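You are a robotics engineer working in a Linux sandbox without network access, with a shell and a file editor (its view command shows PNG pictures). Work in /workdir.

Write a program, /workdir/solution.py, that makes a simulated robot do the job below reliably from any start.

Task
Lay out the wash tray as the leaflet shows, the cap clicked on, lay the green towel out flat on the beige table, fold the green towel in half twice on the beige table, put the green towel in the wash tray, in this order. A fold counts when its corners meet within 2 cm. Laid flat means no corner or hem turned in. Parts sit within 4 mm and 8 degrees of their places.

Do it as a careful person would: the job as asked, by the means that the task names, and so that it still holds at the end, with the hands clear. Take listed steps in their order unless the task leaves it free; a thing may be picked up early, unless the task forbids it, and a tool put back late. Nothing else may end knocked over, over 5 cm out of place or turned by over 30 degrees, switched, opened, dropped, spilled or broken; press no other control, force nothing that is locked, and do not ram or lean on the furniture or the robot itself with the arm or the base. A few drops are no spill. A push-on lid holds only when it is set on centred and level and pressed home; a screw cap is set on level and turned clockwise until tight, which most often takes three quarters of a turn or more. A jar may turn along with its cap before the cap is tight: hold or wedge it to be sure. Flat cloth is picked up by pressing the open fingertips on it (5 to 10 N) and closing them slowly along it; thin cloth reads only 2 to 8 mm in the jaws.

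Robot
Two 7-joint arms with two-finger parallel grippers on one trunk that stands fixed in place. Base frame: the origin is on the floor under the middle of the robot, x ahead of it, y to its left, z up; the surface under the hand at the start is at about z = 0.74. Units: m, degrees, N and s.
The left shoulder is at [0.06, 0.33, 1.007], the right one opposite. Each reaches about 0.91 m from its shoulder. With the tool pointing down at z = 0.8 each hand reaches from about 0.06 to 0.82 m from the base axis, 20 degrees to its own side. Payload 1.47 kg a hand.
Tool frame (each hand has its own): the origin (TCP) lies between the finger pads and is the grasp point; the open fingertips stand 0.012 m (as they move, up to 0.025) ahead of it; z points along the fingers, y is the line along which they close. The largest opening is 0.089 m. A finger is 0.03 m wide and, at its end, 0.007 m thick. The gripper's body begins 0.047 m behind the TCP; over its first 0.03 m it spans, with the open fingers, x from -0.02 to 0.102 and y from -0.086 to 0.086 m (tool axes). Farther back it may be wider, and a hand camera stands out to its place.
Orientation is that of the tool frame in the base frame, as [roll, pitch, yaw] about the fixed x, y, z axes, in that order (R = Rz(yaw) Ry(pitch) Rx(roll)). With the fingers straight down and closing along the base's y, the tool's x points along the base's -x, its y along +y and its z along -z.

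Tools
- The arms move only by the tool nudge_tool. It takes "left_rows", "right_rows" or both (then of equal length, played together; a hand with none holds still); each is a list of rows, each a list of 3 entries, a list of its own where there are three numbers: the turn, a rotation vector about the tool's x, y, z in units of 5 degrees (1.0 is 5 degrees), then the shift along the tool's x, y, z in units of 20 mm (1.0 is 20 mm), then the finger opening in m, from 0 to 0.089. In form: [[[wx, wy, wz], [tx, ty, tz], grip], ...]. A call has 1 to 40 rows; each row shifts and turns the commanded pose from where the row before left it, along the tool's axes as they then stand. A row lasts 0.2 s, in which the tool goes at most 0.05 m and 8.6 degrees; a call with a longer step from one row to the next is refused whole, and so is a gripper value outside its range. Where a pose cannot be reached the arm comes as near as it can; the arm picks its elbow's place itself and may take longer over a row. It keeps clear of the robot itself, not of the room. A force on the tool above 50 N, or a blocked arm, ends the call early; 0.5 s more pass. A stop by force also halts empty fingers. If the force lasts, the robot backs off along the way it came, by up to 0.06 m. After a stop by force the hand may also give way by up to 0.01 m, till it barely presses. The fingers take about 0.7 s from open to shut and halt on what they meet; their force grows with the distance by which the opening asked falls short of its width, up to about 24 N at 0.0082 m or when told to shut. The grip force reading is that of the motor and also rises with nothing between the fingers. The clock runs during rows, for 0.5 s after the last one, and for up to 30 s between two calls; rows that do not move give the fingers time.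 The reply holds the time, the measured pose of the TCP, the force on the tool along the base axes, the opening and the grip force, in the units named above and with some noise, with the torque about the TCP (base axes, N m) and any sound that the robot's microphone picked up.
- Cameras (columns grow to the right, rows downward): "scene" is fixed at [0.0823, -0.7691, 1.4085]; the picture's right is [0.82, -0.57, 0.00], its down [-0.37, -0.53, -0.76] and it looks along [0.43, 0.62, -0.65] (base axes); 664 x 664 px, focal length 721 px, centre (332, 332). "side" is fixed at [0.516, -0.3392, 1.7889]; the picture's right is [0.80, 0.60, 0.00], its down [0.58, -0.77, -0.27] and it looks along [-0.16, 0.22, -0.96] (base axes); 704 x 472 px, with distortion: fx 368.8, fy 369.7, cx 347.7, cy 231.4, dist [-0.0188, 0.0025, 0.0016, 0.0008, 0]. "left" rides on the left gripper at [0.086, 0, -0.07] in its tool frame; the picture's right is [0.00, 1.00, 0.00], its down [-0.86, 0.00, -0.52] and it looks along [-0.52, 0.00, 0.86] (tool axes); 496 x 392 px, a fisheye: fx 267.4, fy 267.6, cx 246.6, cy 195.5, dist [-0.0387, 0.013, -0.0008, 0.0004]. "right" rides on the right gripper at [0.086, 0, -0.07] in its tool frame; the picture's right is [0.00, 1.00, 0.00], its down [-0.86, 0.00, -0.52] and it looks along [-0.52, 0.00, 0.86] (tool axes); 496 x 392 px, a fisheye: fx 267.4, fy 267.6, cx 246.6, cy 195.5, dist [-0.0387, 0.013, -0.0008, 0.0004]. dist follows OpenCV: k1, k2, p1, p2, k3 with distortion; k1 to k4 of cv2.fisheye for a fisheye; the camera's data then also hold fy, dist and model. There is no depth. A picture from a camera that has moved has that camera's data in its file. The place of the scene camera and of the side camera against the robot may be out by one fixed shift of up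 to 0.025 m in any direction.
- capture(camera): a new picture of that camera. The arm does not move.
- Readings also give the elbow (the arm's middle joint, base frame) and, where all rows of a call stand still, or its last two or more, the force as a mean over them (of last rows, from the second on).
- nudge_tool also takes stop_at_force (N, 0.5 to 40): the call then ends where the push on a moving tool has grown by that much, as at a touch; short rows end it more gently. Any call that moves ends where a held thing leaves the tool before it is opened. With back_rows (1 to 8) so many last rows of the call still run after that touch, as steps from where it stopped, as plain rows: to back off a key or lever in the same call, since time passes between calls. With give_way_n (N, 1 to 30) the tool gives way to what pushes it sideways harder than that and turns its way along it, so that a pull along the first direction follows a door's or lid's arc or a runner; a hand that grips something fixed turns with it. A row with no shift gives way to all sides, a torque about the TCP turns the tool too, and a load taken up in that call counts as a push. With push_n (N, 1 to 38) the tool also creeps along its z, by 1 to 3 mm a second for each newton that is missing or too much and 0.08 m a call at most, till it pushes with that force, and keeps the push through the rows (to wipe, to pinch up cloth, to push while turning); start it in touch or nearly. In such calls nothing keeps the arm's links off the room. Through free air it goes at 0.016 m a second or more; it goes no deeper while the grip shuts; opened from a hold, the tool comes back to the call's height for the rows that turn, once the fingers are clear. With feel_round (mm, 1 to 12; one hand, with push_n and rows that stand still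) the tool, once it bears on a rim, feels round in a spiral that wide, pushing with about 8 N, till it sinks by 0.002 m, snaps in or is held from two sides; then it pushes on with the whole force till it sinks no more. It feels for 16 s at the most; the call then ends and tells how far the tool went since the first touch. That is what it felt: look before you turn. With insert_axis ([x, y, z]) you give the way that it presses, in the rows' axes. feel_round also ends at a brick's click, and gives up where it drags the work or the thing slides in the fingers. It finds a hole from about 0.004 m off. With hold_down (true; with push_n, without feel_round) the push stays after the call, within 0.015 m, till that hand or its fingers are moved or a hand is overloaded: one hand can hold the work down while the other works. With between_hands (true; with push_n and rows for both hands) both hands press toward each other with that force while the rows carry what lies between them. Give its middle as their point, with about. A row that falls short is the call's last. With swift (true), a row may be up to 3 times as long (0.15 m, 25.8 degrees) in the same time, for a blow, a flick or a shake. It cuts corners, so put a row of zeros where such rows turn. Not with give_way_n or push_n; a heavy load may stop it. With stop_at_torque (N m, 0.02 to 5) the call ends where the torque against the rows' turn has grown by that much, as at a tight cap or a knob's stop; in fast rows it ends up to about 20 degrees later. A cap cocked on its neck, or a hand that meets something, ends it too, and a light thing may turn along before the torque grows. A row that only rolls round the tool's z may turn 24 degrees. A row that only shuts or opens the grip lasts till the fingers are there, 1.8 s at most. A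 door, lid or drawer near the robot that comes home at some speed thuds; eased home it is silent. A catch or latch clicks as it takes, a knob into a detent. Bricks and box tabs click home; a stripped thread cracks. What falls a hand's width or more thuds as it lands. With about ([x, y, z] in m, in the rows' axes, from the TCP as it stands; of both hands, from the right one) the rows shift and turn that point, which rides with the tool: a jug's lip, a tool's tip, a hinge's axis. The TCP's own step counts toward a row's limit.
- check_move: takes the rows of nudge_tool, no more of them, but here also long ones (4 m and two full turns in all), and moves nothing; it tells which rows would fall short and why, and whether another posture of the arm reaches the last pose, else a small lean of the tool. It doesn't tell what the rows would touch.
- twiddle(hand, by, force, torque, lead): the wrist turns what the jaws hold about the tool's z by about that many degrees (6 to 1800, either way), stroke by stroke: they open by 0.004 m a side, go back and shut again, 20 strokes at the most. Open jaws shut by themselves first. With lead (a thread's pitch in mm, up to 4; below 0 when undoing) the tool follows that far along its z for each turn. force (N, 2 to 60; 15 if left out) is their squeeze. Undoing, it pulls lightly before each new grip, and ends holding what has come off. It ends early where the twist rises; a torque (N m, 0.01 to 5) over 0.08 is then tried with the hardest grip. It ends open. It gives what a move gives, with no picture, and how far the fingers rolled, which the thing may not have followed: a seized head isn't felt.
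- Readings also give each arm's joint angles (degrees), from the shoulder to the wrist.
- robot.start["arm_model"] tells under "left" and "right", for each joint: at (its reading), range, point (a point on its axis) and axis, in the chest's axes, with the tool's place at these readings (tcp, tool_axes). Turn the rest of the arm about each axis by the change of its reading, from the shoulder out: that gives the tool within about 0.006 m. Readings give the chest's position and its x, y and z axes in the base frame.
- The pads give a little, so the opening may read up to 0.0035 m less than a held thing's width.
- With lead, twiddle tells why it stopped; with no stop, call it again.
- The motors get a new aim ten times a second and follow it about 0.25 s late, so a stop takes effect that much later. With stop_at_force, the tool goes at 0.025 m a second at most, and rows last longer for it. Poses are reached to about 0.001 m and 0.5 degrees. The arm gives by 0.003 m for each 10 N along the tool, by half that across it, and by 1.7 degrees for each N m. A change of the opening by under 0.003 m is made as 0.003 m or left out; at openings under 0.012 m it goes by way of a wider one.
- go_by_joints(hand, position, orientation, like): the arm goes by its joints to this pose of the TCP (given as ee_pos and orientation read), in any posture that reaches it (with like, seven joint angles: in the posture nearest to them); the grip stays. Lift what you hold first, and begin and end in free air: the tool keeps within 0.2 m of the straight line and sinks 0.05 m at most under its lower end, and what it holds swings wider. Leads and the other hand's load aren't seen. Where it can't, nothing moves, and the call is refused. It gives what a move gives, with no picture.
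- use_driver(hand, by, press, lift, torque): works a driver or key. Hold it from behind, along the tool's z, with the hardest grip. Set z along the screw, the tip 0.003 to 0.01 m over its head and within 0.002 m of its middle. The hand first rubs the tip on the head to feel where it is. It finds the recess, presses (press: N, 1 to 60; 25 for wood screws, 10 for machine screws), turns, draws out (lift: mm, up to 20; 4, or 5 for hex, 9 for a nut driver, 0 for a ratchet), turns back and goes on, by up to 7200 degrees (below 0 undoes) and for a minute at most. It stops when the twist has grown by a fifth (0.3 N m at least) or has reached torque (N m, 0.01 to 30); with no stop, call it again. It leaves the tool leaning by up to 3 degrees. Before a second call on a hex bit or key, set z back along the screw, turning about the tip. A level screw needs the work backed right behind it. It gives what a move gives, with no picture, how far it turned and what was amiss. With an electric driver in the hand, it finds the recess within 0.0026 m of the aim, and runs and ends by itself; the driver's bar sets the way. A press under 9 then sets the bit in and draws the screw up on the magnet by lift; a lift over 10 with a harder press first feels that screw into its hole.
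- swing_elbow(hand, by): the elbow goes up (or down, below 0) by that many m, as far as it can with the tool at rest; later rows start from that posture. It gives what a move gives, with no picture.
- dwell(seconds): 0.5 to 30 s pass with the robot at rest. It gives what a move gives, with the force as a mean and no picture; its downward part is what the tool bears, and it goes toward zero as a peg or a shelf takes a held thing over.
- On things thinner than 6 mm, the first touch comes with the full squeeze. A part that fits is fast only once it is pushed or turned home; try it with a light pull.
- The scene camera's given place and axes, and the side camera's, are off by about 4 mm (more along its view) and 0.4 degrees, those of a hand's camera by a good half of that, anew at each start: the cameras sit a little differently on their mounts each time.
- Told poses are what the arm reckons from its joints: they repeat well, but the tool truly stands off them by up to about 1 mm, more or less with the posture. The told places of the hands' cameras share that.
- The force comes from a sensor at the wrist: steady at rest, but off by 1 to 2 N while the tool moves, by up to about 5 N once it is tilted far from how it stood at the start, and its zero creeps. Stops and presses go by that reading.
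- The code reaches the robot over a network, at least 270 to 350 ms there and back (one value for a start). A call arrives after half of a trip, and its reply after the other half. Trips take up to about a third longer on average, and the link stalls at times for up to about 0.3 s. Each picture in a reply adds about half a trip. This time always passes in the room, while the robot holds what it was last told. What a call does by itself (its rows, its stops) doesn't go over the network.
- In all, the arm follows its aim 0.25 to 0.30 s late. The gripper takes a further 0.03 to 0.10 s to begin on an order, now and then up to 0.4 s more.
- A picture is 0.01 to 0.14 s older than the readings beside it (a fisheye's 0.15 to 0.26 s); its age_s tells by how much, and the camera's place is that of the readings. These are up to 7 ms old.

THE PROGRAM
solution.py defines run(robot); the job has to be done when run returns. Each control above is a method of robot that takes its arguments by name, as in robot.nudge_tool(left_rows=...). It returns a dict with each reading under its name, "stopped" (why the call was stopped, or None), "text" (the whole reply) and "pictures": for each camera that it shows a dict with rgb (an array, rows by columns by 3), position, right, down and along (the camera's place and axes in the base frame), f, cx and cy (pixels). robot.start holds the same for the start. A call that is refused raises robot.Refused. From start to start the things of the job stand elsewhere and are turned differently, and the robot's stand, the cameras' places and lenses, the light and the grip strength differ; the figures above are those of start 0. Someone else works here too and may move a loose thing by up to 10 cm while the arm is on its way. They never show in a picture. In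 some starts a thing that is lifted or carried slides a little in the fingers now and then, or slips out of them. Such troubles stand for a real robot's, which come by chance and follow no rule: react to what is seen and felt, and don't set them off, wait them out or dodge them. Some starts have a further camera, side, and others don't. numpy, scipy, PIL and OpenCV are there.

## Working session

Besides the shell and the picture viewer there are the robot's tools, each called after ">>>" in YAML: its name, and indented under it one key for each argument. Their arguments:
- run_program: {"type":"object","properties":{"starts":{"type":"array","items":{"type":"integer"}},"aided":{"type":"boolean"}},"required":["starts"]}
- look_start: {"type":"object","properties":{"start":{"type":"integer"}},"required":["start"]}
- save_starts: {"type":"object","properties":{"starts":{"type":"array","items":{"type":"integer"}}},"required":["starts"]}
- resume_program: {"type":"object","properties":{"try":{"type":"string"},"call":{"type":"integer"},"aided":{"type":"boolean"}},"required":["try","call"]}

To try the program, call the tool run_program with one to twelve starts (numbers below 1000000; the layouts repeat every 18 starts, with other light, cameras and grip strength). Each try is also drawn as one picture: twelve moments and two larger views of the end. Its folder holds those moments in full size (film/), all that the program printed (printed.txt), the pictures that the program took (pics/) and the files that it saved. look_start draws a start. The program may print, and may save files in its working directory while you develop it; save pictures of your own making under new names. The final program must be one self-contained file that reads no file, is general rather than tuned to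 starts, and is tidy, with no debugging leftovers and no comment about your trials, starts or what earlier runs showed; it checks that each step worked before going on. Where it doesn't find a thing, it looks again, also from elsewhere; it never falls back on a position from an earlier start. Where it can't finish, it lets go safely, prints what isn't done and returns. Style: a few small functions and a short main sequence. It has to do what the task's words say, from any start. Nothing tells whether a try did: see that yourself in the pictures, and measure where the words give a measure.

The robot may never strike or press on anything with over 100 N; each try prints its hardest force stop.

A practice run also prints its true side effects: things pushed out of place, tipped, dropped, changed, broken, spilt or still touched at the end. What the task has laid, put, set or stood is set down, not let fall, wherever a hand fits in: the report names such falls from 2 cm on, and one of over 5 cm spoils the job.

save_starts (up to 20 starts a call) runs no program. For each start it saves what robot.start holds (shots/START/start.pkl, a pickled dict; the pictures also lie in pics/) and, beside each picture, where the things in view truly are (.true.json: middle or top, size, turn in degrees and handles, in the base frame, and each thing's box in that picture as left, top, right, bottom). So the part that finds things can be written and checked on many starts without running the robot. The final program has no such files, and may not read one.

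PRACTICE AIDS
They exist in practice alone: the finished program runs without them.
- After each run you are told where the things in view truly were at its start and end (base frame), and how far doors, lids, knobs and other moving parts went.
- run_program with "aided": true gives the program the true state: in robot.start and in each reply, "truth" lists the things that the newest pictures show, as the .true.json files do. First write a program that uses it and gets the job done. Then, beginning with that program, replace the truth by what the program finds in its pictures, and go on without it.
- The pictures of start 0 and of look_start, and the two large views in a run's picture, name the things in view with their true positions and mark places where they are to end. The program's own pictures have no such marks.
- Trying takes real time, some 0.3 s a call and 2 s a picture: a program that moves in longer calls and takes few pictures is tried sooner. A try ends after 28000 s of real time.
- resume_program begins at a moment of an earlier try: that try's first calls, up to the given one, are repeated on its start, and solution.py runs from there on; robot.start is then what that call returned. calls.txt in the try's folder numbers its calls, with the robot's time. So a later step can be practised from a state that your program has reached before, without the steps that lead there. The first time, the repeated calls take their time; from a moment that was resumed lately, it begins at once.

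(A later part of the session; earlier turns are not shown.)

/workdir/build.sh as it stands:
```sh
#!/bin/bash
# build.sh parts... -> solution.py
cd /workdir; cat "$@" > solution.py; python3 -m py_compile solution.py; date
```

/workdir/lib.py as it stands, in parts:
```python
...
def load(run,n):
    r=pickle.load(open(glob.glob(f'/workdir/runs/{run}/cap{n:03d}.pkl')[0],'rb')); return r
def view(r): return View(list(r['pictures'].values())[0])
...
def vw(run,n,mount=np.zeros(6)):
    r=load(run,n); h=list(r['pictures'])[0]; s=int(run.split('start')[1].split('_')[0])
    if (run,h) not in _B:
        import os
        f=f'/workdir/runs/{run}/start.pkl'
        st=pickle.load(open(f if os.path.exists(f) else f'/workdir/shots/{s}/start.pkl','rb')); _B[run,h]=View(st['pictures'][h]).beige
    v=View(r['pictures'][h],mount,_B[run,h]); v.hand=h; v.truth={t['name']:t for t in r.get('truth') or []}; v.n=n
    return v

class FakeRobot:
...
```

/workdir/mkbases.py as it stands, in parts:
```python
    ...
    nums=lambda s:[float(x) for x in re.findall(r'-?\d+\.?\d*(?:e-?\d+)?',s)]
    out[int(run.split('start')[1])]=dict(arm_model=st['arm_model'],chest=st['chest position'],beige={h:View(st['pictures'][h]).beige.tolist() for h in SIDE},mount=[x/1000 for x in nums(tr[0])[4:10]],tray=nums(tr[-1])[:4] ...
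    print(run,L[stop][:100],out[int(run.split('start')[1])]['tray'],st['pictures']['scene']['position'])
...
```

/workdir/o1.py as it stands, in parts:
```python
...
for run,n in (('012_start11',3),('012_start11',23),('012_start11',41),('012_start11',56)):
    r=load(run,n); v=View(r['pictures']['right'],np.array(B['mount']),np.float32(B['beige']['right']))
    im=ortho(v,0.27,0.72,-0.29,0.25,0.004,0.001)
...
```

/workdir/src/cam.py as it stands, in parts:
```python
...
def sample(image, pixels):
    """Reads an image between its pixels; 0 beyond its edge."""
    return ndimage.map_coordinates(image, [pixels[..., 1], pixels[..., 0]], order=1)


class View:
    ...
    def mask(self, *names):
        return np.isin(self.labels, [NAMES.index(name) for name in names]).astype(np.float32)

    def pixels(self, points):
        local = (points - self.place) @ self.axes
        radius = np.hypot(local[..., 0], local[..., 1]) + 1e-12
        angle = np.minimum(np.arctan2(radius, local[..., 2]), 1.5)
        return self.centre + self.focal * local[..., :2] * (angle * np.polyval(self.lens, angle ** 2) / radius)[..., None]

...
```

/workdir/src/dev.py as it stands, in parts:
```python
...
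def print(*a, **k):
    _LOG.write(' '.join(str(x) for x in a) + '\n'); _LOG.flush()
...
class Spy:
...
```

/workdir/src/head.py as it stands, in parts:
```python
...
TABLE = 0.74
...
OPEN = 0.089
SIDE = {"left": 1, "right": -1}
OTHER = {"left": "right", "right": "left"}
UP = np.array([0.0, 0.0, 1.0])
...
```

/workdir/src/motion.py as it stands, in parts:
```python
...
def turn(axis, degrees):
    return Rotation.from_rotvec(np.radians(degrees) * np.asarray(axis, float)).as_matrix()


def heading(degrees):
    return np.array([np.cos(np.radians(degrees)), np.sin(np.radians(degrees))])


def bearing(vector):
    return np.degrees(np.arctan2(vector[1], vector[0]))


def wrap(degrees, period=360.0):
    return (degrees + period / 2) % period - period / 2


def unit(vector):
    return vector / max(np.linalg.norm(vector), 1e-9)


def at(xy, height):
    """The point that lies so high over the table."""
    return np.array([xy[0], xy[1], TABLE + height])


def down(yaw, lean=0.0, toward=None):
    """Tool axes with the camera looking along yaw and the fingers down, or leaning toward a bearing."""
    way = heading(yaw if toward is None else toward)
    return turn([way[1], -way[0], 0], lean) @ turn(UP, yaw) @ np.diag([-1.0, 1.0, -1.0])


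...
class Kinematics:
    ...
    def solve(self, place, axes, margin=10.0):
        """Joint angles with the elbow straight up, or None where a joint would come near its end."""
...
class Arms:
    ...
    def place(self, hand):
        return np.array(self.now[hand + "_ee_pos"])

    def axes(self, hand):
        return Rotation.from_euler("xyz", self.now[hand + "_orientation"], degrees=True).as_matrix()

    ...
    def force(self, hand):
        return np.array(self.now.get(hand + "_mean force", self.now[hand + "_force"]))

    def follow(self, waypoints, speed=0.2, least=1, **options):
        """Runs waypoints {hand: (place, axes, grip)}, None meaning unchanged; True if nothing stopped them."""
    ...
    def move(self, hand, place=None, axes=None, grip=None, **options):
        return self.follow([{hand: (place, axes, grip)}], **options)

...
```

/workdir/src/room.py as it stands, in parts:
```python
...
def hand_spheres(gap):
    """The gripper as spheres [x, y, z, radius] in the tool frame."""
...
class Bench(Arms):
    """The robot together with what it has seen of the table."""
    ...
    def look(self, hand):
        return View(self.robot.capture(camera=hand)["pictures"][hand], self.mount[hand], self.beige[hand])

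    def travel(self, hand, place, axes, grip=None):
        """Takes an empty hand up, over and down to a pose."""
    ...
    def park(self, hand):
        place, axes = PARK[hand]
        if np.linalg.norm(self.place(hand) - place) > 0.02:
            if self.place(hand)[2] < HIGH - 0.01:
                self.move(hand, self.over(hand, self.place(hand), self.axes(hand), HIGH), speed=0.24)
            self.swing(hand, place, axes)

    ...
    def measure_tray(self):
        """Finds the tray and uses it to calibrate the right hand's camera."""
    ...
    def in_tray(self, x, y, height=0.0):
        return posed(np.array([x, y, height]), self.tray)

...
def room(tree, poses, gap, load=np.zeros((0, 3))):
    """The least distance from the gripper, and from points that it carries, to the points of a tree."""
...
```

View /workdir/v/a.png

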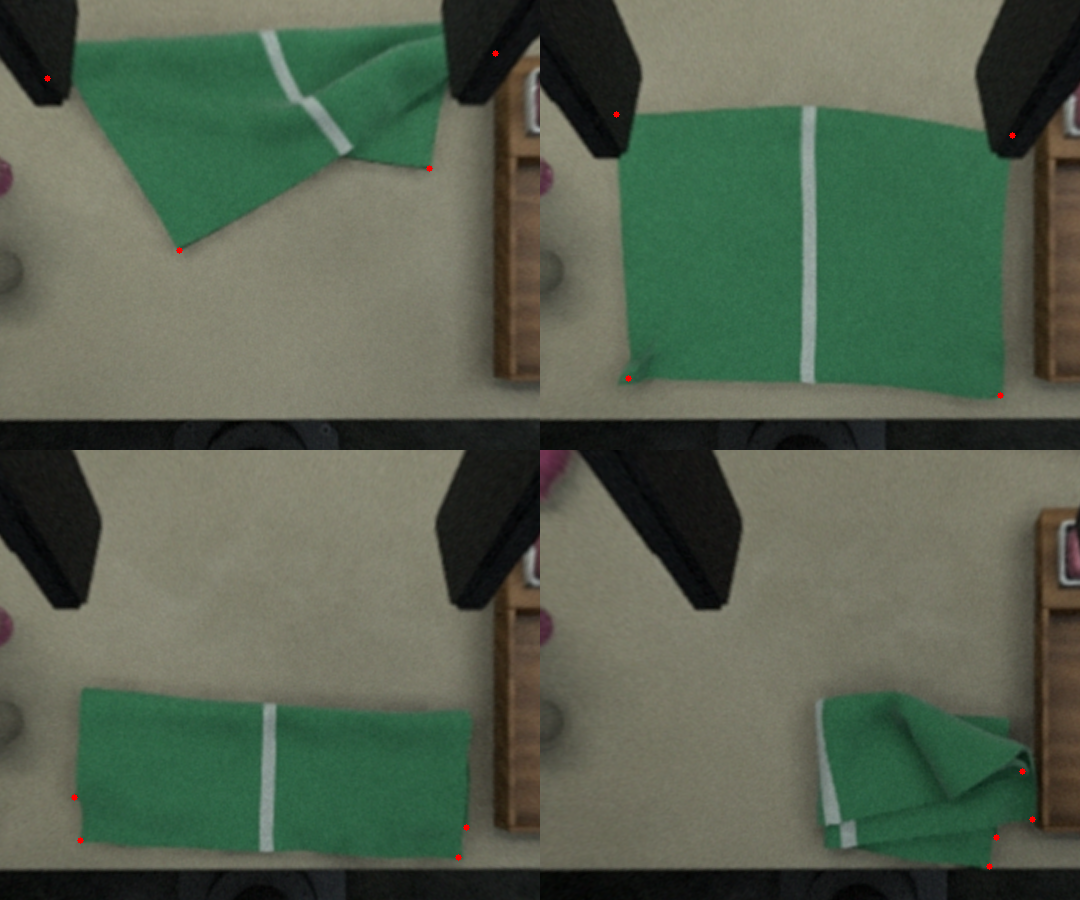

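```bash
cd /workdir && cat > tw.py <<'E'

def corners(b):
    return np.array(b.robot.truth['green towel']['own_corners'])

def snap(b):
    b.robot.capture(camera='scene')

def tf(b, P):
    return (np.asarray(P)[..., :2] - b.tray[:2]) @ turn(UP, b.tray[3])[:2, :2]

def silhouette(view, h=0.005):
    pts = np.moveaxis(np.mgrid[0.1:0.95:0.002, -0.65:0.5:0.002, TABLE + h:TABLE + h + 0.001], 0, -1).reshape(-1, 3)
    return pts[sample(view.mask('green'), view.pixels(pts)) > 0.5][:, :2]

def outward(sil, c):
    near = sil[np.linalg.norm(sil - c[:2], axis=1) < 0.045]
    return bearing(c[:2] - near.mean(0))

def overview(b, y=0.37, x=0.0, h=0.34, tag=''):
    b.park('left')
    b.travel('right', b.in_tray(x + 0.07, y, h), down(0, -20), OPEN)
    v = b.look('right'); C = corners(b)
    print('RESULT', tag, (tf(b, C) * 1000).round().astype(int).tolist(), 'z', ((C[:, 2] - TABLE) * 1000).round(), 'd01,12,23,30,02,13', [int(np.linalg.norm(C[i] - C[j]) * 1000) for i, j in ((0, 1), (1, 2), (2, 3), (3, 0), (0, 2), (1, 3))], b.robot.truth['green towel']['top_z'], b.robot.truth['green towel']['lies_open'])
    return v, C

def pinch(b, hand, xy, axes, gap=0.04, shift=np.zeros(2), push=7, above=0.045):
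    b.travel(hand, at(xy, above), axes, gap)
    b.move(hand, at(xy, 0.012), stop_at_force=3)
    b.move(hand, least=2, push_n=push)
    b.move(hand, b.place(hand) + np.r_[shift, 0], grip=0.0, least=6, push_n=push)

def hem(b, hand, edge, out, depth, yaw, margin=0.008, push=7, tilt=0, above=0.045):
    """pin with the inner finger, sweep with the outer"""
    pinch(b, hand, edge - out * (depth - margin) / 2, down(yaw, -tilt, bearing(out)), depth + margin, -out * ((depth + margin) / 2 - 0.003), push, above)

def rise(b, hands):
    b.follow([{h: (b.place(h) + 0.05 * UP, None, None) for h in hands}, {h: (b.place(h) + 0.24 * UP, None, None) for h in hands}], speed=0.22)

def spheres(pose, gap):
    s = hand_spheres(gap); return pose[0] + s[:, :3] @ pose[1].T, s[:, 3]

def apart(p, q, gap):
    (a, r), (c, s) = spheres(p, gap), spheres(q, gap)
    return (np.linalg.norm(a[:, None] - c, axis=2) - r[:, None] - s).min()

def lay(b, tree, pair, way, widest):
    pair = dict(zip(('right', 'left'), sorted(pair, key=lambda c: c[0][1])))
    line = bearing(pair['left'][0] - pair['right'][0]); spin = wrap(90 - line)
    x0, x1 = (-0.15, 0.135) if way > 0 else (0.15, -0.14)
    options = {}
    for hand, (tip, out) in pair.items():
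        options[hand] = []
        for (offset, cost), stray in itertools.product(((0, 0), (180, 0), (45, 25), (-45, 25), (135, 25), (-135, 25)), (0, 30, -30, 60, -60, 90, -90)):
            yaw = out + offset; xy = tip - (0.025 if cost else 0.02) * heading(out)
            change = spin + wrap(SIDE[hand] * (90 - 40 * way) - out - spin) + stray
            poses = [(at(xy, 0.03), down(yaw))] + [(b.in_tray(x, 0.367 + SIDE[hand] * widest / 2, z), down(yaw + change)) for x, z in ((x0, 0.3), (0.0, 0.15), (x1, 0.03))]
            q = [b.model[hand].solve(*p) for p in poses]
            if any(j is None for j in q) or any(abs(j[6] - j[0] - q[0][6] + q[0][0] - SIDE[hand] * change) > 90 for j in q[1:]): continue
            free = room(tree, poses, 0.04)
            options[hand].append((cost + abs(stray) + 10000 * max(0.01 - free, 0), xy, yaw, change, free))
    d0 = np.linalg.norm(pair['left'][0] - pair['right'][0])
    def total(l, r):
        ends = [(np.array([0, s * d0 / 2 - s * 0.02, 1]), down(o[2] + spin)) for s, o in ((1, l), (-1, r))]
        return l[0] + r[0] + 10000 * max(0.025 - apart((at(l[1], 0), down(l[2])), (at(r[1], 0), down(r[2])), 0.04), 0)
    best = dict(zip(('left', 'right'), min(itertools.product(options['left'], options['right']), key=lambda o: total(*o))))
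    print('lay', pair, best, total(best['left'], best['right']))
    for hand in ('right', 'left'):
        pinch(b, hand, best[hand][1], down(best[hand][2]), above=0.06)
    P = {h: b.place(h) for h in SIDE}; mid = (P['left'] + P['right'])[:2] / 2; w = np.linalg.norm(P['left'] - P['right']); line = bearing(P['left'] - P['right'])
    def both(mid, line, w, z, share):
        return {h: (at(mid + SIDE[h] * w / 2 * heading(line), z), down(best[h][2] + (best[h][3] if share > 1 else share * spin)), None) for h in SIDE}
    T = lambda x: b.in_tray(x, 0.367)[:2]
    xs = -0.05 if way > 0 else 0.10
    b.follow([both(mid, line, w, 0.12, 0), both((mid + T(xs)) / 2, (line + 90) / 2, w, 0.25, 0.5), both(T(xs), 90, w, 0.32, 1)], speed=0.18)
    for _ in range(4):
        b.follow([{h: (both(T(xs), 90, 0.47, 0.32, 1)[h][0], None, None) for h in SIDE}], speed=0.025, stop_at_force=2.5)
        b.now = b.robot.dwell(seconds=0.5)
        print('tension', b.force('right') - b.force('left'))
        if (b.force('right') - b.force('left'))[1] > 2 or np.linalg.norm(b.place('left') - b.place('right')) > 0.46: break
    span = np.linalg.norm(b.place('left') - b.place('right')); print('span', span); snap(b)
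    w = min(span - 0.008, widest)
    half = {h: (both(T((xs + x0) / 2), 90, w, 0.31, 1)[h][0], down(best[h][2] + (spin + best[h][3]) / 2), None) for h in SIDE}
    b.follow([half, both(T(x0), 90, w, 0.295, 2), both(T(x1 - way * 0.035), 90, w, 0.045, 2), both(T(x1), 90, w, 0.029, 2)], speed=0.13)
    b.follow([{h: (None, None, 0.045) for h in SIDE}], least=4)
    rise(b, SIDE)

def fold(b, jobs, depth, layers, pitch=0, beyond=0.6, tilt=0):
    """jobs: hand -> (edge point, outward, target edge point, yaw)"""
    for hand, (edge, out, goal, yaw) in jobs.items():
        hem(b, hand, edge, out, depth, yaw, tilt=tilt)
    print('PINCHED', (tf(b, corners(b)) * 1000).round().astype(int).tolist())
    start = {h: b.place(h)[:2] for h in jobs}; end = {h: j[2] + j[1] * depth * beyond for h, j in jobs.items()}
    way = -list(jobs.values())[0][1]; low = 0.033 + 0.005 * layers
    def pose(h, s, f):
        L = np.linalg.norm(end[h] - start[h]); axes = down(jobs[h][3], -pitch * s, bearing(way))
        return at(start[h] + s * (end[h] - start[h]), 0.003 + (low - 0.028) * s + f * L / 2) - 0.025 * axes[:, 2], axes, None
    b.follow([{h: pose(h, s, f) for h in jobs} for s, f in ((0.03, 0.2), (0.17, 0.55), (0.35, 0.78), (0.5, 0.85), (0.65, 0.68), (0.8, 0.38), (0.92, 0.1), (1, 0))], speed=0.1)
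    print('HELD', (tf(b, corners(b)) * 1000).round().astype(int).tolist(), {h: (tf(b, end[h]) * 1000).round() for h in jobs}); snap(b)
    b.follow([{h: (None, None, 0.025) for h in jobs}], least=3)
    b.follow([{h: (b.place(h) + np.r_[way * 0.012, 0.02], None, None) for h in jobs}], speed=0.05)
    rise(b, jobs)

def clear_parts(b):
    spots = [(0.26, 0.72), (0.26, 0.6)]
    snap(b)
    for name, w, seat in (('white soap dish', 0.058, (0.085, 0.02, 90)), ('pink soap', 0.044, (0.085, 0.024, 90)), ('orange hand scrubber', 0.032, (-0.008, 0.018, 0)), ('white push cap', 0.033, (-0.09, 0.008, 0))):
        t = b.robot.truth.get(name)
        if not t or tf(b, t['centre'])[0] > 0.22: continue
        yaw = t['yaw'] + 90 * (name[0] == 'o'); hand = 'right' if tf(b, t['centre'])[1] < 0.42 else 'left'
        yaw = wrap(yaw + 140, 180) - 140 if hand == 'right' else wrap(yaw - 90, 180) + 90
        b.park(OTHER[hand]); b.travel(hand, at(t['centre'], 0.034), down(yaw), w + 0.02); b.move(hand, grip=w - 0.012, least=4)
        g, gy = (b.in_tray(0.1055, seat[0], seat[1] + 0.04), -90 if seat[2] else -180) if hand == 'right' else (b.in_tray(*spots.pop(0), 0.037), yaw)
        via = [(b.in_tray(0.26, 0.5, 0.07), None, None)] if hand == 'left' else []
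        b.follow([{hand: p} for p in [(at(t['centre'], 0.09), None, None), *via, (g + 0.04 * UP, down(gy), None), (g, None, None)]], speed=0.2)
        b.move(hand, grip=w + 0.012, least=2)
E
cat > eb.py <<'E'
VARIANTS = {  # (x0, y0): order, depth 1, depth 2, pitch, carry
    0: ('L', 0.025, 0.025, 0, 'A'), 2: ('L', 0.018, 0.025, 50, 'mid'), 3: ('S', 0.025, 0.025, 0, 'A'),
    4: ('S', 0.018, 0.02, 0, 'mid'), 12: ('S', 0.022, 0.03, 25, 'A'), 17: ('S', 0.014, 0.025, 0, 'open')}
KEYS = KEYS_HERE
def run(robot):
    import traceback
    try:
        key = min(KEYS, key=lambda k: np.linalg.norm(np.array(KEYS[k]) - robot.start['pictures']['scene']['position']))
        order, d1, d2, pitch, carry = VARIANTS[key]; print(key, VARIANTS[key])
        b = Bench(Spy(robot)); b.measure_tray(); print('tray', b.tray, b.mount['right'] * 1000)
        T = lambda x, y, h=0: b.in_tray(x, y, h)[:2]
        P = tf(b, b.clutter); tree = cKDTree(b.clutter[(P[:, 1] > 0.6) & (P[:, 0] < 0.2) | (P[:, 0] > 0.22) & (P[:, 1] < 0.29) | (P[:, 1] < 0.15)])
        clear_parts(b)
        v, C = overview(b, tag='heap'); sil = silhouette(v)
        lay(b, tree, [(C[i, :2], outward(sil, C[i])) for i in (1, 3)], 1, 0.37)
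        for k in range(3):
            v, C = overview(b, tag='laid'); sil = silhouette(v)
            if b.robot.truth['green towel']['lies_open'] > 0.9: break
            lay(b, tree, [(C[i, :2], outward(sil, C[i])) for i in (1, 2)], -1, 0.385)
        P = tf(b, C); side = {h: sorted(np.argsort(-SIDE[h] * P[:, 1])[:2], key=lambda i: P[i, 0]) for h in SIDE}
        near = {h: C[side[h][0], :2] for h in SIDE}; far = {h: C[side[h][1], :2] for h in SIDE}
        ey = unit(far['left'] + near['left'] - far['right'] - near['right']); ex = np.array([ey[1], -ey[0]]); a = bearing(ex)
        if order == 'L':
            fold(b, {h: (far[h] - SIDE[h] * 0.016 * ey, ex, near[h] - SIDE[h] * 0.016 * ey, a + SIDE[h] * 90) for h in ('right', 'left')}, d1, 1)
            v, C = overview(b, tag='fold1'); sil = tf(b, silhouette(v, 0.01)); P = tf(b, C)
            L = sil[sil[:, 1] > 0.5]; R = sil[sil[:, 1] < 0.22]
            s = T((L[:, 0].min() + L[:, 0].max()) / 2, np.sort(P[:, 1])[2:].mean()); g = T((R[:, 0].min() + R[:, 0].max()) / 2, np.sort(P[:, 1])[:2].mean())
            hand = 'right' if pitch else 'left'; b.park(OTHER[hand])
            fold(b, {hand: (s, ey, g, a + (0 if pitch else 180))}, d2, 2, pitch, tilt=5)
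        else:
            hn, hf = ('right', 'left') if b.tray[1] > -0.36 else ('left', 'right')
            fold(b, {hn: (near['left'] + 0.016 * ex, ey, near['right'] + 0.016 * ex, a), hf: (far['left'] - 0.016 * ex, ey, far['right'] - 0.016 * ex, a + 180)}, d1, 1)
            v, C = overview(b, y=0.3, tag='fold1'); sil = tf(b, silhouette(v, 0.01)); P = tf(b, C)
            F = sil[sil[:, 0] > 0.06]; N = sil[sil[:, 0] < -0.1]; o = np.argsort(P[:, 0])
            fy, ny = F[:, 1].max() - 0.025, N[:, 1].max() - 0.025
            fx, nx = F[abs(F[:, 1] - fy) < 0.004][:, 0].max(), N[abs(N[:, 1] - ny) < 0.004][:, 0].min()
            rs = np.array([P[o[2:], 0].mean(), P[o[2:], 1].max() + 0.016]); rg = np.array([P[o[:2], 0].mean(), P[o[:2], 1].max() + 0.016])
            fold(b, {'right': (T(*rs), ex, T(*rg), a + 90), 'left': (T(fx, fy), ex, T(nx, ny), a - 90)}, d2, 2, pitch, tilt=5)
        v, C = overview(b, y=0.27, x=-0.07, h=0.25, tag='fold2'); sil = tf(b, silhouette(v, 0.015)); snap(b)
        m = (sil.max(0) + sil.min(0)) / 2; k = int(order == 'L'); sgn = -1 if carry == 'open' else 1
        band = sil[abs(sil[:, 1 - k] - m[1 - k]) < 0.015]; e = m.copy(); e[k] = band[:, k].max() if sgn > 0 else band[:, k].min(); out = sgn * (ey if k else ex)
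        yaw = a + (180 if k else -90); length = np.ptp(sil[:, k]); bay = np.array([-0.044, 0.0])
        if carry == 'mid':
            pinch(b, 'right', T(*m), down(yaw), 0.08, push=10, above=0.07)
            g = T(*bay); path = [at(T(*m), 0.16), at(g, 0.16), at(g, 0.045)]
        else:
            hem(b, 'right', T(*e), out, 0.035, yaw, margin=0.012, push=10, tilt=8, above=0.07)
            g = T(*bay) + out * (length / 2 - 0.025); p = b.place('right')[:2]
            path = [at(p - out * length * 0.6, length * 0.7), at(p - out * length * 0.6, length + 0.08), at(g - out * length * 0.9, length + 0.08), at(g - out * length * 0.85, length + 0.02), at(g - out * 0.02, 0.06), at(g, 0.045)]
        b.follow([{'right': (p, None, None)} for p in path[:len(path) // 2]], speed=0.1); snap(b)
        b.follow([{'right': (p, None, None)} for p in path[len(path) // 2:]], speed=0.1)
        b.move('right', grip=0.07 if carry == 'mid' else 0.035, least=4); rise(b, ['right'])
        v, C = overview(b, y=0.0, x=-0.05, h=0.27, tag='tray')
    except Exception:
        print(traceback.format_exc())
E
python3 - <<'E'
import pickle
K={s:list(pickle.load(open(f'/workdir/shots/{s}/start.pkl','rb'))['pictures']['scene']['position']) for s in range(18)}
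open('/workdir/keys.py','w').write('KEYS_HERE = '+repr(K)+'\n')
E
./build.sh src/{head,motion,cam,shapes,room,dev}.py keys.py tw.py eb.py; cat keys.py | cut -c1-200
```

```text
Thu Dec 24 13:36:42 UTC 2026
KEYS_HERE = {0: [np.float64(0.0823), np.float64(-0.7691), np.float64(1.4085)], 1: [np.float64(0.7561), np.float64(-0.5328), np.float64(1.5982)], 2: [np.float64(0.3236), np.float64(-0.8773), np.float64
```

```bash
cd /workdir && cat > fake.py <<'E'
"""smoke test: kinematic stand-in that replays stored pictures. fake.py start run:n run:n ..."""
import sys, pickle, glob, os, numpy as np
from scipy.spatial.transform import Rotation as R
class Fake:
    class Refused(Exception): pass
    def __init__(s, start, pics):
        s.start = pickle.load(open(start, 'rb')); s.pics = pics; s.r = {k: v for k, v in s.start.items() if k not in ('pictures', 'truth')}; s.r.update(text='', stopped=None); s.truth = s.start.get('truth')
    def out(s): s.r['t'] += 1; return dict(s.r, truth=s.truth)
    def capture(s, camera):
        if camera == 'scene': return dict(pictures={'scene': s.start['pictures']['scene']}, truth=s.truth, text='')
        p = pickle.load(open(s.pics.pop(0) if len(s.pics) > 1 else s.pics[0], 'rb')); s.truth = p.get('truth') or s.truth
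        return dict(p, pictures={camera: list(p['pictures'].values())[0]}, text='')
    def dwell(s, seconds): return s.out()
    def go_by_joints(s, hand, position, orientation, like):
        s.r[hand + '_ee_pos'] = position; s.r[hand + '_orientation'] = orientation; return s.out()
    def nudge_tool(s, **k):
        for h in ('left', 'right'):
            p = np.array(s.r[h + '_ee_pos']); A = R.from_euler('xyz', s.r[h + '_orientation'], degrees=True).as_matrix()
            assert len(k.get(h + '_rows', [])) <= 40
            for w, t, g in k.get(h + '_rows', []):
                assert np.linalg.norm(w) * 5 <= 8.6 and np.linalg.norm(t) * .02 <= 0.05, (w, t)
                p = p + A @ np.array(t) * .02; A = A @ R.from_rotvec(np.array(w) * 5, degrees=True).as_matrix(); s.r[h + '_finger_gap'] = max(g, 0.005)
            p[2] = max(p[2], 0.767)
            s.r[h + '_ee_pos'] = p.round(4).tolist(); s.r[h + '_orientation'] = R.from_matrix(A).as_euler('xyz', degrees=True).tolist()
        return s.out()
if __name__ == '__main__':
    pics = []
    for a in sys.argv[2:]:
        run, n = a.split(':'); fs = sorted(glob.glob(f'/workdir/runs/{run}/cap*.pkl'))
        pics += fs[:int(n[1:])] if n[0] == '<' else [f'/workdir/runs/{run}/cap{int(n):03d}.pkl']
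    os.makedirs('/tmp/fk', exist_ok=True); os.chdir('/tmp/fk'); g = {}
    exec(compile(open('/workdir/solution.py').read(), 'solution.py', 'exec'), g); g['run'](Fake(f'/workdir/runs/{sys.argv[1]}/start.pkl', pics))
E
time python3 fake.py 009_start3 '009_start3:<9' 010_start3:5 010_start3:36 012_start11:23 012_start11:41 012_start11:56; grep -v "^  #\|TRUE" /tmp/fk/log.txt | sed 's/np.float64//g; s/array//g; s/  */ /g' | cut -c1-420
```

```text
3 ('S', 0.025, 0.025, 0, 'A')
tray [ 0.3957 -0.3899 0. 0.0787] [ 2.2722 -1.2021 0.1097 -0.9634 0.4257 -1.946 ]
RESULT heap [[-36, 411], [-79, 320], [-34, 545], [73, 389]] z [3. 9. 6. 3.] d01,12,23,30,02,13 [100, 229, 189, 111, 134, 167] 0.805 0.25
lay {'right': (([ 0.316, -0.07 ]), (-107.34068214928635)), 'left': (([ 0.468, -0.001]), (-39.187859167792865))} {'left': (0, ([0.4525, 0.0116]), (140.81214083220715), (89.18785916779285), (0.011731678716176641)), 'right': (0, ([ 0.322 , -0.0509]), (-107.34068214928635), (57.34068214928635), (0.013367272814928947))} 0
tension [0. 0. 0.]
span 0.47
RESULT laid [[58, 222], [175, 152], [-21, 440], [152, 593]] z [ 3. 15. 8. 11.] d01,12,23,30,02,13 [136, 348, 230, 382, 231, 441] 0.788 0.47
Traceback (most recent call last):
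 File "solution.py", line 679, in run
 lay(b, tree, [(C[i, :2], outward(sil, C[i])) for i in (1, 2)], -1, 0.385)
 ~~~^^^^^^^^^^^^^^^^^^^^^^^^^^^^^^^^^^^^^^^^^^^^^^^^^^^^^^^^^^^^^^^^^^^^^^
 File "solution.py", line 610, in lay
 best = dict(zip(('left', 'right'), min(itertools.product(options['left'], options['right']), key=lambda o: total(*o))))
 ~~~^^^^^^^^^^^^^^^^^^^^^^^^^^^^^^^^^^^^^^^^^^^^^^^^^^^^^^^^^^^^^^^^^^^^^^^^^^^^^^^
ValueError: min() iterable argument is empty

real	0m3.253s
user	0m3.979s
sys	0m0.260s
```

```bash
cd /workdir && cat > o2.py <<'E'
exec(open('lib.py').read())
b=Bench(FakeRobot(3))
print(b.model['right'].limits.tolist())
for hand,y in (('right',-0.215),('right',-0.26),('left',0.17),('left',0.31)):
    for x in (0.2,0.23,0.255,0.3,0.35):
        for z in (0.03,0.3):
            q=b.model[hand].solve(at((x,y),z),down(SIDE[hand]*130),margin=-50)
            print(hand,x,y,z,None if q is None else q.round(),end=' | ')
        print()
E
python3 o2.py
```

```text
[[-175.0, 175.0], [-116.0, 118.0], [-175.0, 175.0], [-3.0, 181.0], [-175.0, 175.0], [-95.0, 178.0], [-175.0, 175.0]]
right 0.2 -0.215 0.03 [ 39. -38.   0. 187.  -0.  31. -11.] | right 0.2 -0.215 0.3 [ 39. -62.   0. 149.  -0.  93. -11.] | 
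right 0.23 -0.215 0.03 [ 34. -28.   0. 182.  -0.  26. -16.] | right 0.23 -0.215 0.3 [ 34. -56.   0. 147.  -0.  89. -16.] | 
right 0.255 -0.215 0.03 [ 31. -22.   0. 178.  -0.  24. -19.] | right 0.255 -0.215 0.3 [ 31. -51.   0. 145.  -0.  86. -19.] | 
right 0.3 -0.215 0.03 [ 26. -12.   0. 170.  -0.  22. -24.] | right 0.3 -0.215 0.3 [ 26. -43.   0. 141.  -0.  82. -24.] | 
right 0.35 -0.215 0.03 [ 22.  -4.   0. 161.  -0.  23. -28.] | right 0.35 -0.215 0.3 [ 22. -33.   0. 135.  -0.  78. -28.] | 
right 0.2 -0.26 0.03 [ 27. -53.   0. 192.  -0.  41. -23.] | right 0.2 -0.26 0.3 [ 27. -67.   0. 150.  -0.  97. -23.] | 
right 0.23 -0.26 0.03 [ 22. -36.   0. 186.  -0.  30. -28.] | right 0.23 -0.26 0.3 [ 22. -61.   0. 149.  -0.  92. -28.] | 
right 0.255 -0.26 0.03 [ 20. -27.   0. 182.  -0.  26. -30.] | right 0.255 -0.26 0.3 [ 20. -56.   0. 147.  -0.  89. -30.] | 
right 0.3 -0.26 0.03 [ 16. -16.   0. 173.  -0.  22. -34.] | right 0.3 -0.26 0.3 [ 16. -46.   0. 143.  -0.  84. -34.] | 
right 0.35 -0.26 0.03 [ 14.  -6.   0. 164.  -0.  22. -36.] | right 0.35 -0.26 0.3 [ 14. -36.   0. 137.  -0.  79. -36.] | 
left 0.2 0.17 0.03 [ 49. -26.   0. 180.   0.  25.  -1.] | left 0.2 0.17 0.3 [ 49. -55.   0. 146.  -0.  88.  -1.] | 
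left 0.23 0.17 0.03 [ 43. -20.   0. 176.   0.  23.  -7.] | left 0.23 0.17 0.3 [ 43. -50.   0. 144.  -0.  86.  -7.] | 
left 0.255 0.17 0.03 [ 39. -15.   0. 173.  -0.  22. -11.] | left 0.255 0.17 0.3 [ 39. -46.   0. 142.  -0.  83. -11.] | 
left 0.3 0.17 0.03 [ 34.  -8.   0. 166.  -0.  22. -16.] | left 0.3 0.17 0.3 [ 34. -38.   0. 138.  -0.  80. -16.] | 
left 0.35 0.17 0.03 [ 29.  -1.   0. 158.  -0.  23. -21.] | left 0.35 0.17 0.3 [ 29. -29.   0. 132.  -0.  77. -21.] | 
left 0.2 0.31 0.03 [  8. -69.   0. 196.  -0.  53. -42.] | left 0.2 0.31 0.3 [  8. -71.   0. 151.  -0. 100. -42.] | 
left 0.23 0.31 0.03 [  7. -43.   0. 189.  -0.  34. -43.] | left 0.23 0.31 0.3 [  7. -64.   0. 150.  -0.  94. -43.] | 
left 0.255 0.31 0.03 [  6. -31.   0. 184.  -0.  28. -44.] | left 0.255 0.31 0.3 [  6. -58.   0. 148.  -0.  91. -44.] | 
left 0.3 0.31 0.03 [  5. -18.   0. 175.  -0.  23. -45.] | left 0.3 0.31 0.3 [  5. -48.   0. 144.  -0.  85. -45.] | 
left 0.35 0.31 0.03 [  4.  -8.   0. 165.  -0.  22. -46.] | left 0.35 0.31 0.3 [  4. -37.   0. 138.  -0.  80. -46.] | 
```

```bash
cd /workdir && python3 - <<'E'
s=open('tw.py').read()
s=s.replace("    x0, x1 = (-0.15, 0.135) if way > 0 else (0.15, -0.14)\n","    near = max(-0.15, 0.295 - b.tray[0]); x0, x1 = (near - 0.03, min(near + 0.26, 0.135)) if way > 0 else (near + 0.29, near + 0.012)\n")
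s=s.replace("q = [b.model[hand].solve(*p) for p in poses]","q = [b.model[hand].solve(*p, margin=5.0) for p in poses]")
s=s.replace("xs = -0.05 if way > 0 else 0.10","xs = x0 + 0.06 * way")
s=s.replace("""    for hand, (edge, out, goal, yaw) in jobs.items():
        hem(b, hand, edge, out, depth, yaw, tilt=tilt)""","""    for hand, (edge, out, goal, yaw) in jobs.items():
        if depth: hem(b, hand, edge, out, depth, yaw, tilt=tilt)
        else: pinch(b, hand, edge - 0.014 * out, down(yaw), 0.04, push=10)""")
s=s.replace("j[2] + j[1] * depth * beyond","j[2] + j[1] * (depth or 0.025) * beyond")
open('tw.py','w').write(s)
s=open('eb.py').read()
a=s.index('    0: (');b=s.index('KEYS =')
s=s[:a]+"""    0: ('L', 0.025, 0.025, 0, 'A'), 2: ('L', 0.018, 0.025, 35, 'mid'), 3: ('L', 0.021, 0, 55, 'A'),
    4: ('S', 0.018, 0.02, 0, 'mid'), 12: ('S', 0.022, 0.03, 25, 'A'), 17: ('L', 0.014, 0.018, 0, 'open')}
"""+s[b:]
s=s.replace("hand = 'right' if pitch else 'left'; b.park(OTHER[hand])","hand = 'right'").replace("a + (0 if pitch else 180)","a + (-180 if d2 else -90)")
s=s.replace("F = sil[sil[:, 0] > 0.06]; N = sil[sil[:, 0] < -0.1]","F = sil[sil[:, 0] > sil[:, 0].max() - 0.06]; N = sil[sil[:, 0] < sil[:, 0].min() + 0.06]")
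open('eb.py','w').write(s)
E
./build.sh src/{head,motion,cam,shapes,room,dev}.py keys.py tw.py eb.py; for v in "'L', 0.021, 0, 55, 'A'" "'S', 0.021, 0.02, 25, 'mid'" "'L', 0.021, 0.02, 35, 'open'"; do sed -i "s/order, d1, d2, pitch, carry = [^;]*;/order, d1, d2, pitch, carry = $v;/" solution.py; python3 fake.py 009_start3 '009_start3:<9' 010_start3:5 010_start3:36 012_start11:23 012_start11:41 012_start11:56; grep -v "^  #\|TRUE" /tmp/fk/log.txt | sed 's/np.float64//g; s/array//g; s/  */ /g' | cut -c1-420 | tail -9; done; ./build.sh src/{head,motion,cam,shapes,room,dev}.py keys.py tw.py eb.py
```

```text
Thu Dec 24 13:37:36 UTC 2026
span 0.47
RESULT laid [[190, 168], [-71, 179], [-54, 552], [210, 564]] z [ 3. 3. 28. 3.] d01,12,23,30,02,13 [261, 374, 265, 396, 455, 476] 0.768 0.95
PINCHED [[190, 168], [-71, 179], [-54, 552], [210, 564]]
HELD [[190, 168], [-71, 179], [-54, 552], [210, 564]] {'right': ([-58., 194.]), 'left': ([-42., 535.])}
RESULT fold1 [[-82, 181], [-53, 173], [-22, 566], [-66, 559]] z [9. 3. 7. 4.] d01,12,23,30,02,13 [30, 394, 44, 378, 389, 386] 0.76 0.53
PINCHED [[-82, 181], [-53, 173], [-22, 566], [-66, 559]]
HELD [[-82, 181], [-53, 173], [-22, 566], [-66, 559]] {'right': ([-13., 192.])}
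RESULT fold2 [[-91, 191], [-63, 183], [3, 158], [-44, 148]] z [ 9. 3. 25. 16.] d01,12,23,30,02,13 [29, 73, 48, 64, 100, 41] 0.789 0.28
RESULT tray [[-91, 191], [-63, 183], [3, 158], [-44, 148]] z [ 9. 3. 25. 16.] d01,12,23,30,02,13 [29, 73, 48, 64, 100, 41] 0.789 0.28
RESULT fold1 [[-82, 181], [-53, 173], [-22, 566], [-66, 559]] z [9. 3. 7. 4.] d01,12,23,30,02,13 [30, 394, 44, 378, 389, 386] 0.76 0.53
Traceback (most recent call last):
 File "solution.py", line 697, in run
 fx, nx = F[abs(F[:, 1] - fy) < 0.004][:, 0].max(), N[abs(N[:, 1] - ny) < 0.004][:, 0].min()
 ~~~~~~~~~~~~~~~~~~~~~~~~~~~~~~~~~~~~~~^^
ValueError: zero-size to reduction operation minimum which has no identity

span 0.47
RESULT laid [[190, 168], [-71, 179], [-54, 552], [210, 564]] z [ 3. 3. 28. 3.] d01,12,23,30,02,13 [261, 374, 265, 396, 455, 476] 0.768 0.95
PINCHED [[190, 168], [-71, 179], [-54, 552], [210, 564]]
HELD [[190, 168], [-71, 179], [-54, 552], [210, 564]] {'right': ([-58., 194.]), 'left': ([-42., 535.])}
RESULT fold1 [[-82, 181], [-53, 173], [-22, 566], [-66, 559]] z [9. 3. 7. 4.] d01,12,23,30,02,13 [30, 394, 44, 378, 389, 386] 0.76 0.53
PINCHED [[-82, 181], [-53, 173], [-22, 566], [-66, 559]]
HELD [[-82, 181], [-53, 173], [-22, 566], [-66, 559]] {'right': ([-13., 189.])}
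RESULT fold2 [[-91, 191], [-63, 183], [3, 158], [-44, 148]] z [ 9. 3. 25. 16.] d01,12,23,30,02,13 [29, 73, 48, 64, 100, 41] 0.789 0.28
RESULT tray [[-91, 191], [-63, 183], [3, 158], [-44, 148]] z [ 9. 3. 25. 16.] d01,12,23,30,02,13 [29, 73, 48, 64, 100, 41] 0.789 0.28
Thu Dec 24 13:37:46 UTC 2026
```

```bash
cd /workdir && python3 - <<'E'
s=open('tw.py').read()
a=s.index('def silhouette'); b=s.index('def outward')
s=s[:a]+'''def silhouette(view, h=0.005):
    pts = np.moveaxis(np.mgrid[0.1:0.95:0.002, -0.65:0.5:0.002, TABLE + h:TABLE + h + 0.001], 0, -1)[:, :, 0]
    m = cv2.morphologyEx((sample(view.mask('green'), view.pixels(pts)) > 0.5).astype(np.uint8), cv2.MORPH_OPEN, np.ones((2, 2)))
    lab, n = ndimage.label(cv2.morphologyEx(m, cv2.MORPH_CLOSE, np.ones((11, 11))))
    return pts[lab == 1 + np.bincount(lab.ravel())[1:].argmax()][:, :2]

'''+s[b:]
open('tw.py','w').write(s)
E
./build.sh src/{head,motion,cam,shapes,room,dev}.py keys.py tw.py eb.py; for v in "'S', 0.021, 0.02, 25, 'mid'"; do sed -i "s/order, d1, d2, pitch, carry = [^;]*;/order, d1, d2, pitch, carry = $v;/" solution.py; python3 fake.py 009_start3 '009_start3:<9' 010_start3:5 010_start3:36 012_start11:23 012_start11:41 012_start11:56; grep -v "^  #\|TRUE" /tmp/fk/log.txt | sed 's/np.float64//g; s/array//g; s/  */ /g' | cut -c1-420 | tail -5; done; ./build.sh src/{head,motion,cam,shapes,room,dev}.py keys.py tw.py eb.py
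```

```text
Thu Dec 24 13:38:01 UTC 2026
RESULT fold1 [[-82, 181], [-53, 173], [-22, 566], [-66, 559]] z [9. 3. 7. 4.] d01,12,23,30,02,13 [30, 394, 44, 378, 389, 386] 0.76 0.53
PINCHED [[-82, 181], [-53, 173], [-22, 566], [-66, 559]]
HELD [[-82, 181], [-53, 173], [-22, 566], [-66, 559]] {'right': ([-62., 574.]), 'left': ([-57., 538.])}
RESULT fold2 [[-91, 191], [-63, 183], [3, 158], [-44, 148]] z [ 9. 3. 25. 16.] d01,12,23,30,02,13 [29, 73, 48, 64, 100, 41] 0.789 0.28
RESULT tray [[-91, 191], [-63, 183], [3, 158], [-44, 148]] z [ 9. 3. 25. 16.] d01,12,23,30,02,13 [29, 73, 48, 64, 100, 41] 0.789 0.28
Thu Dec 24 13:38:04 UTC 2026
```

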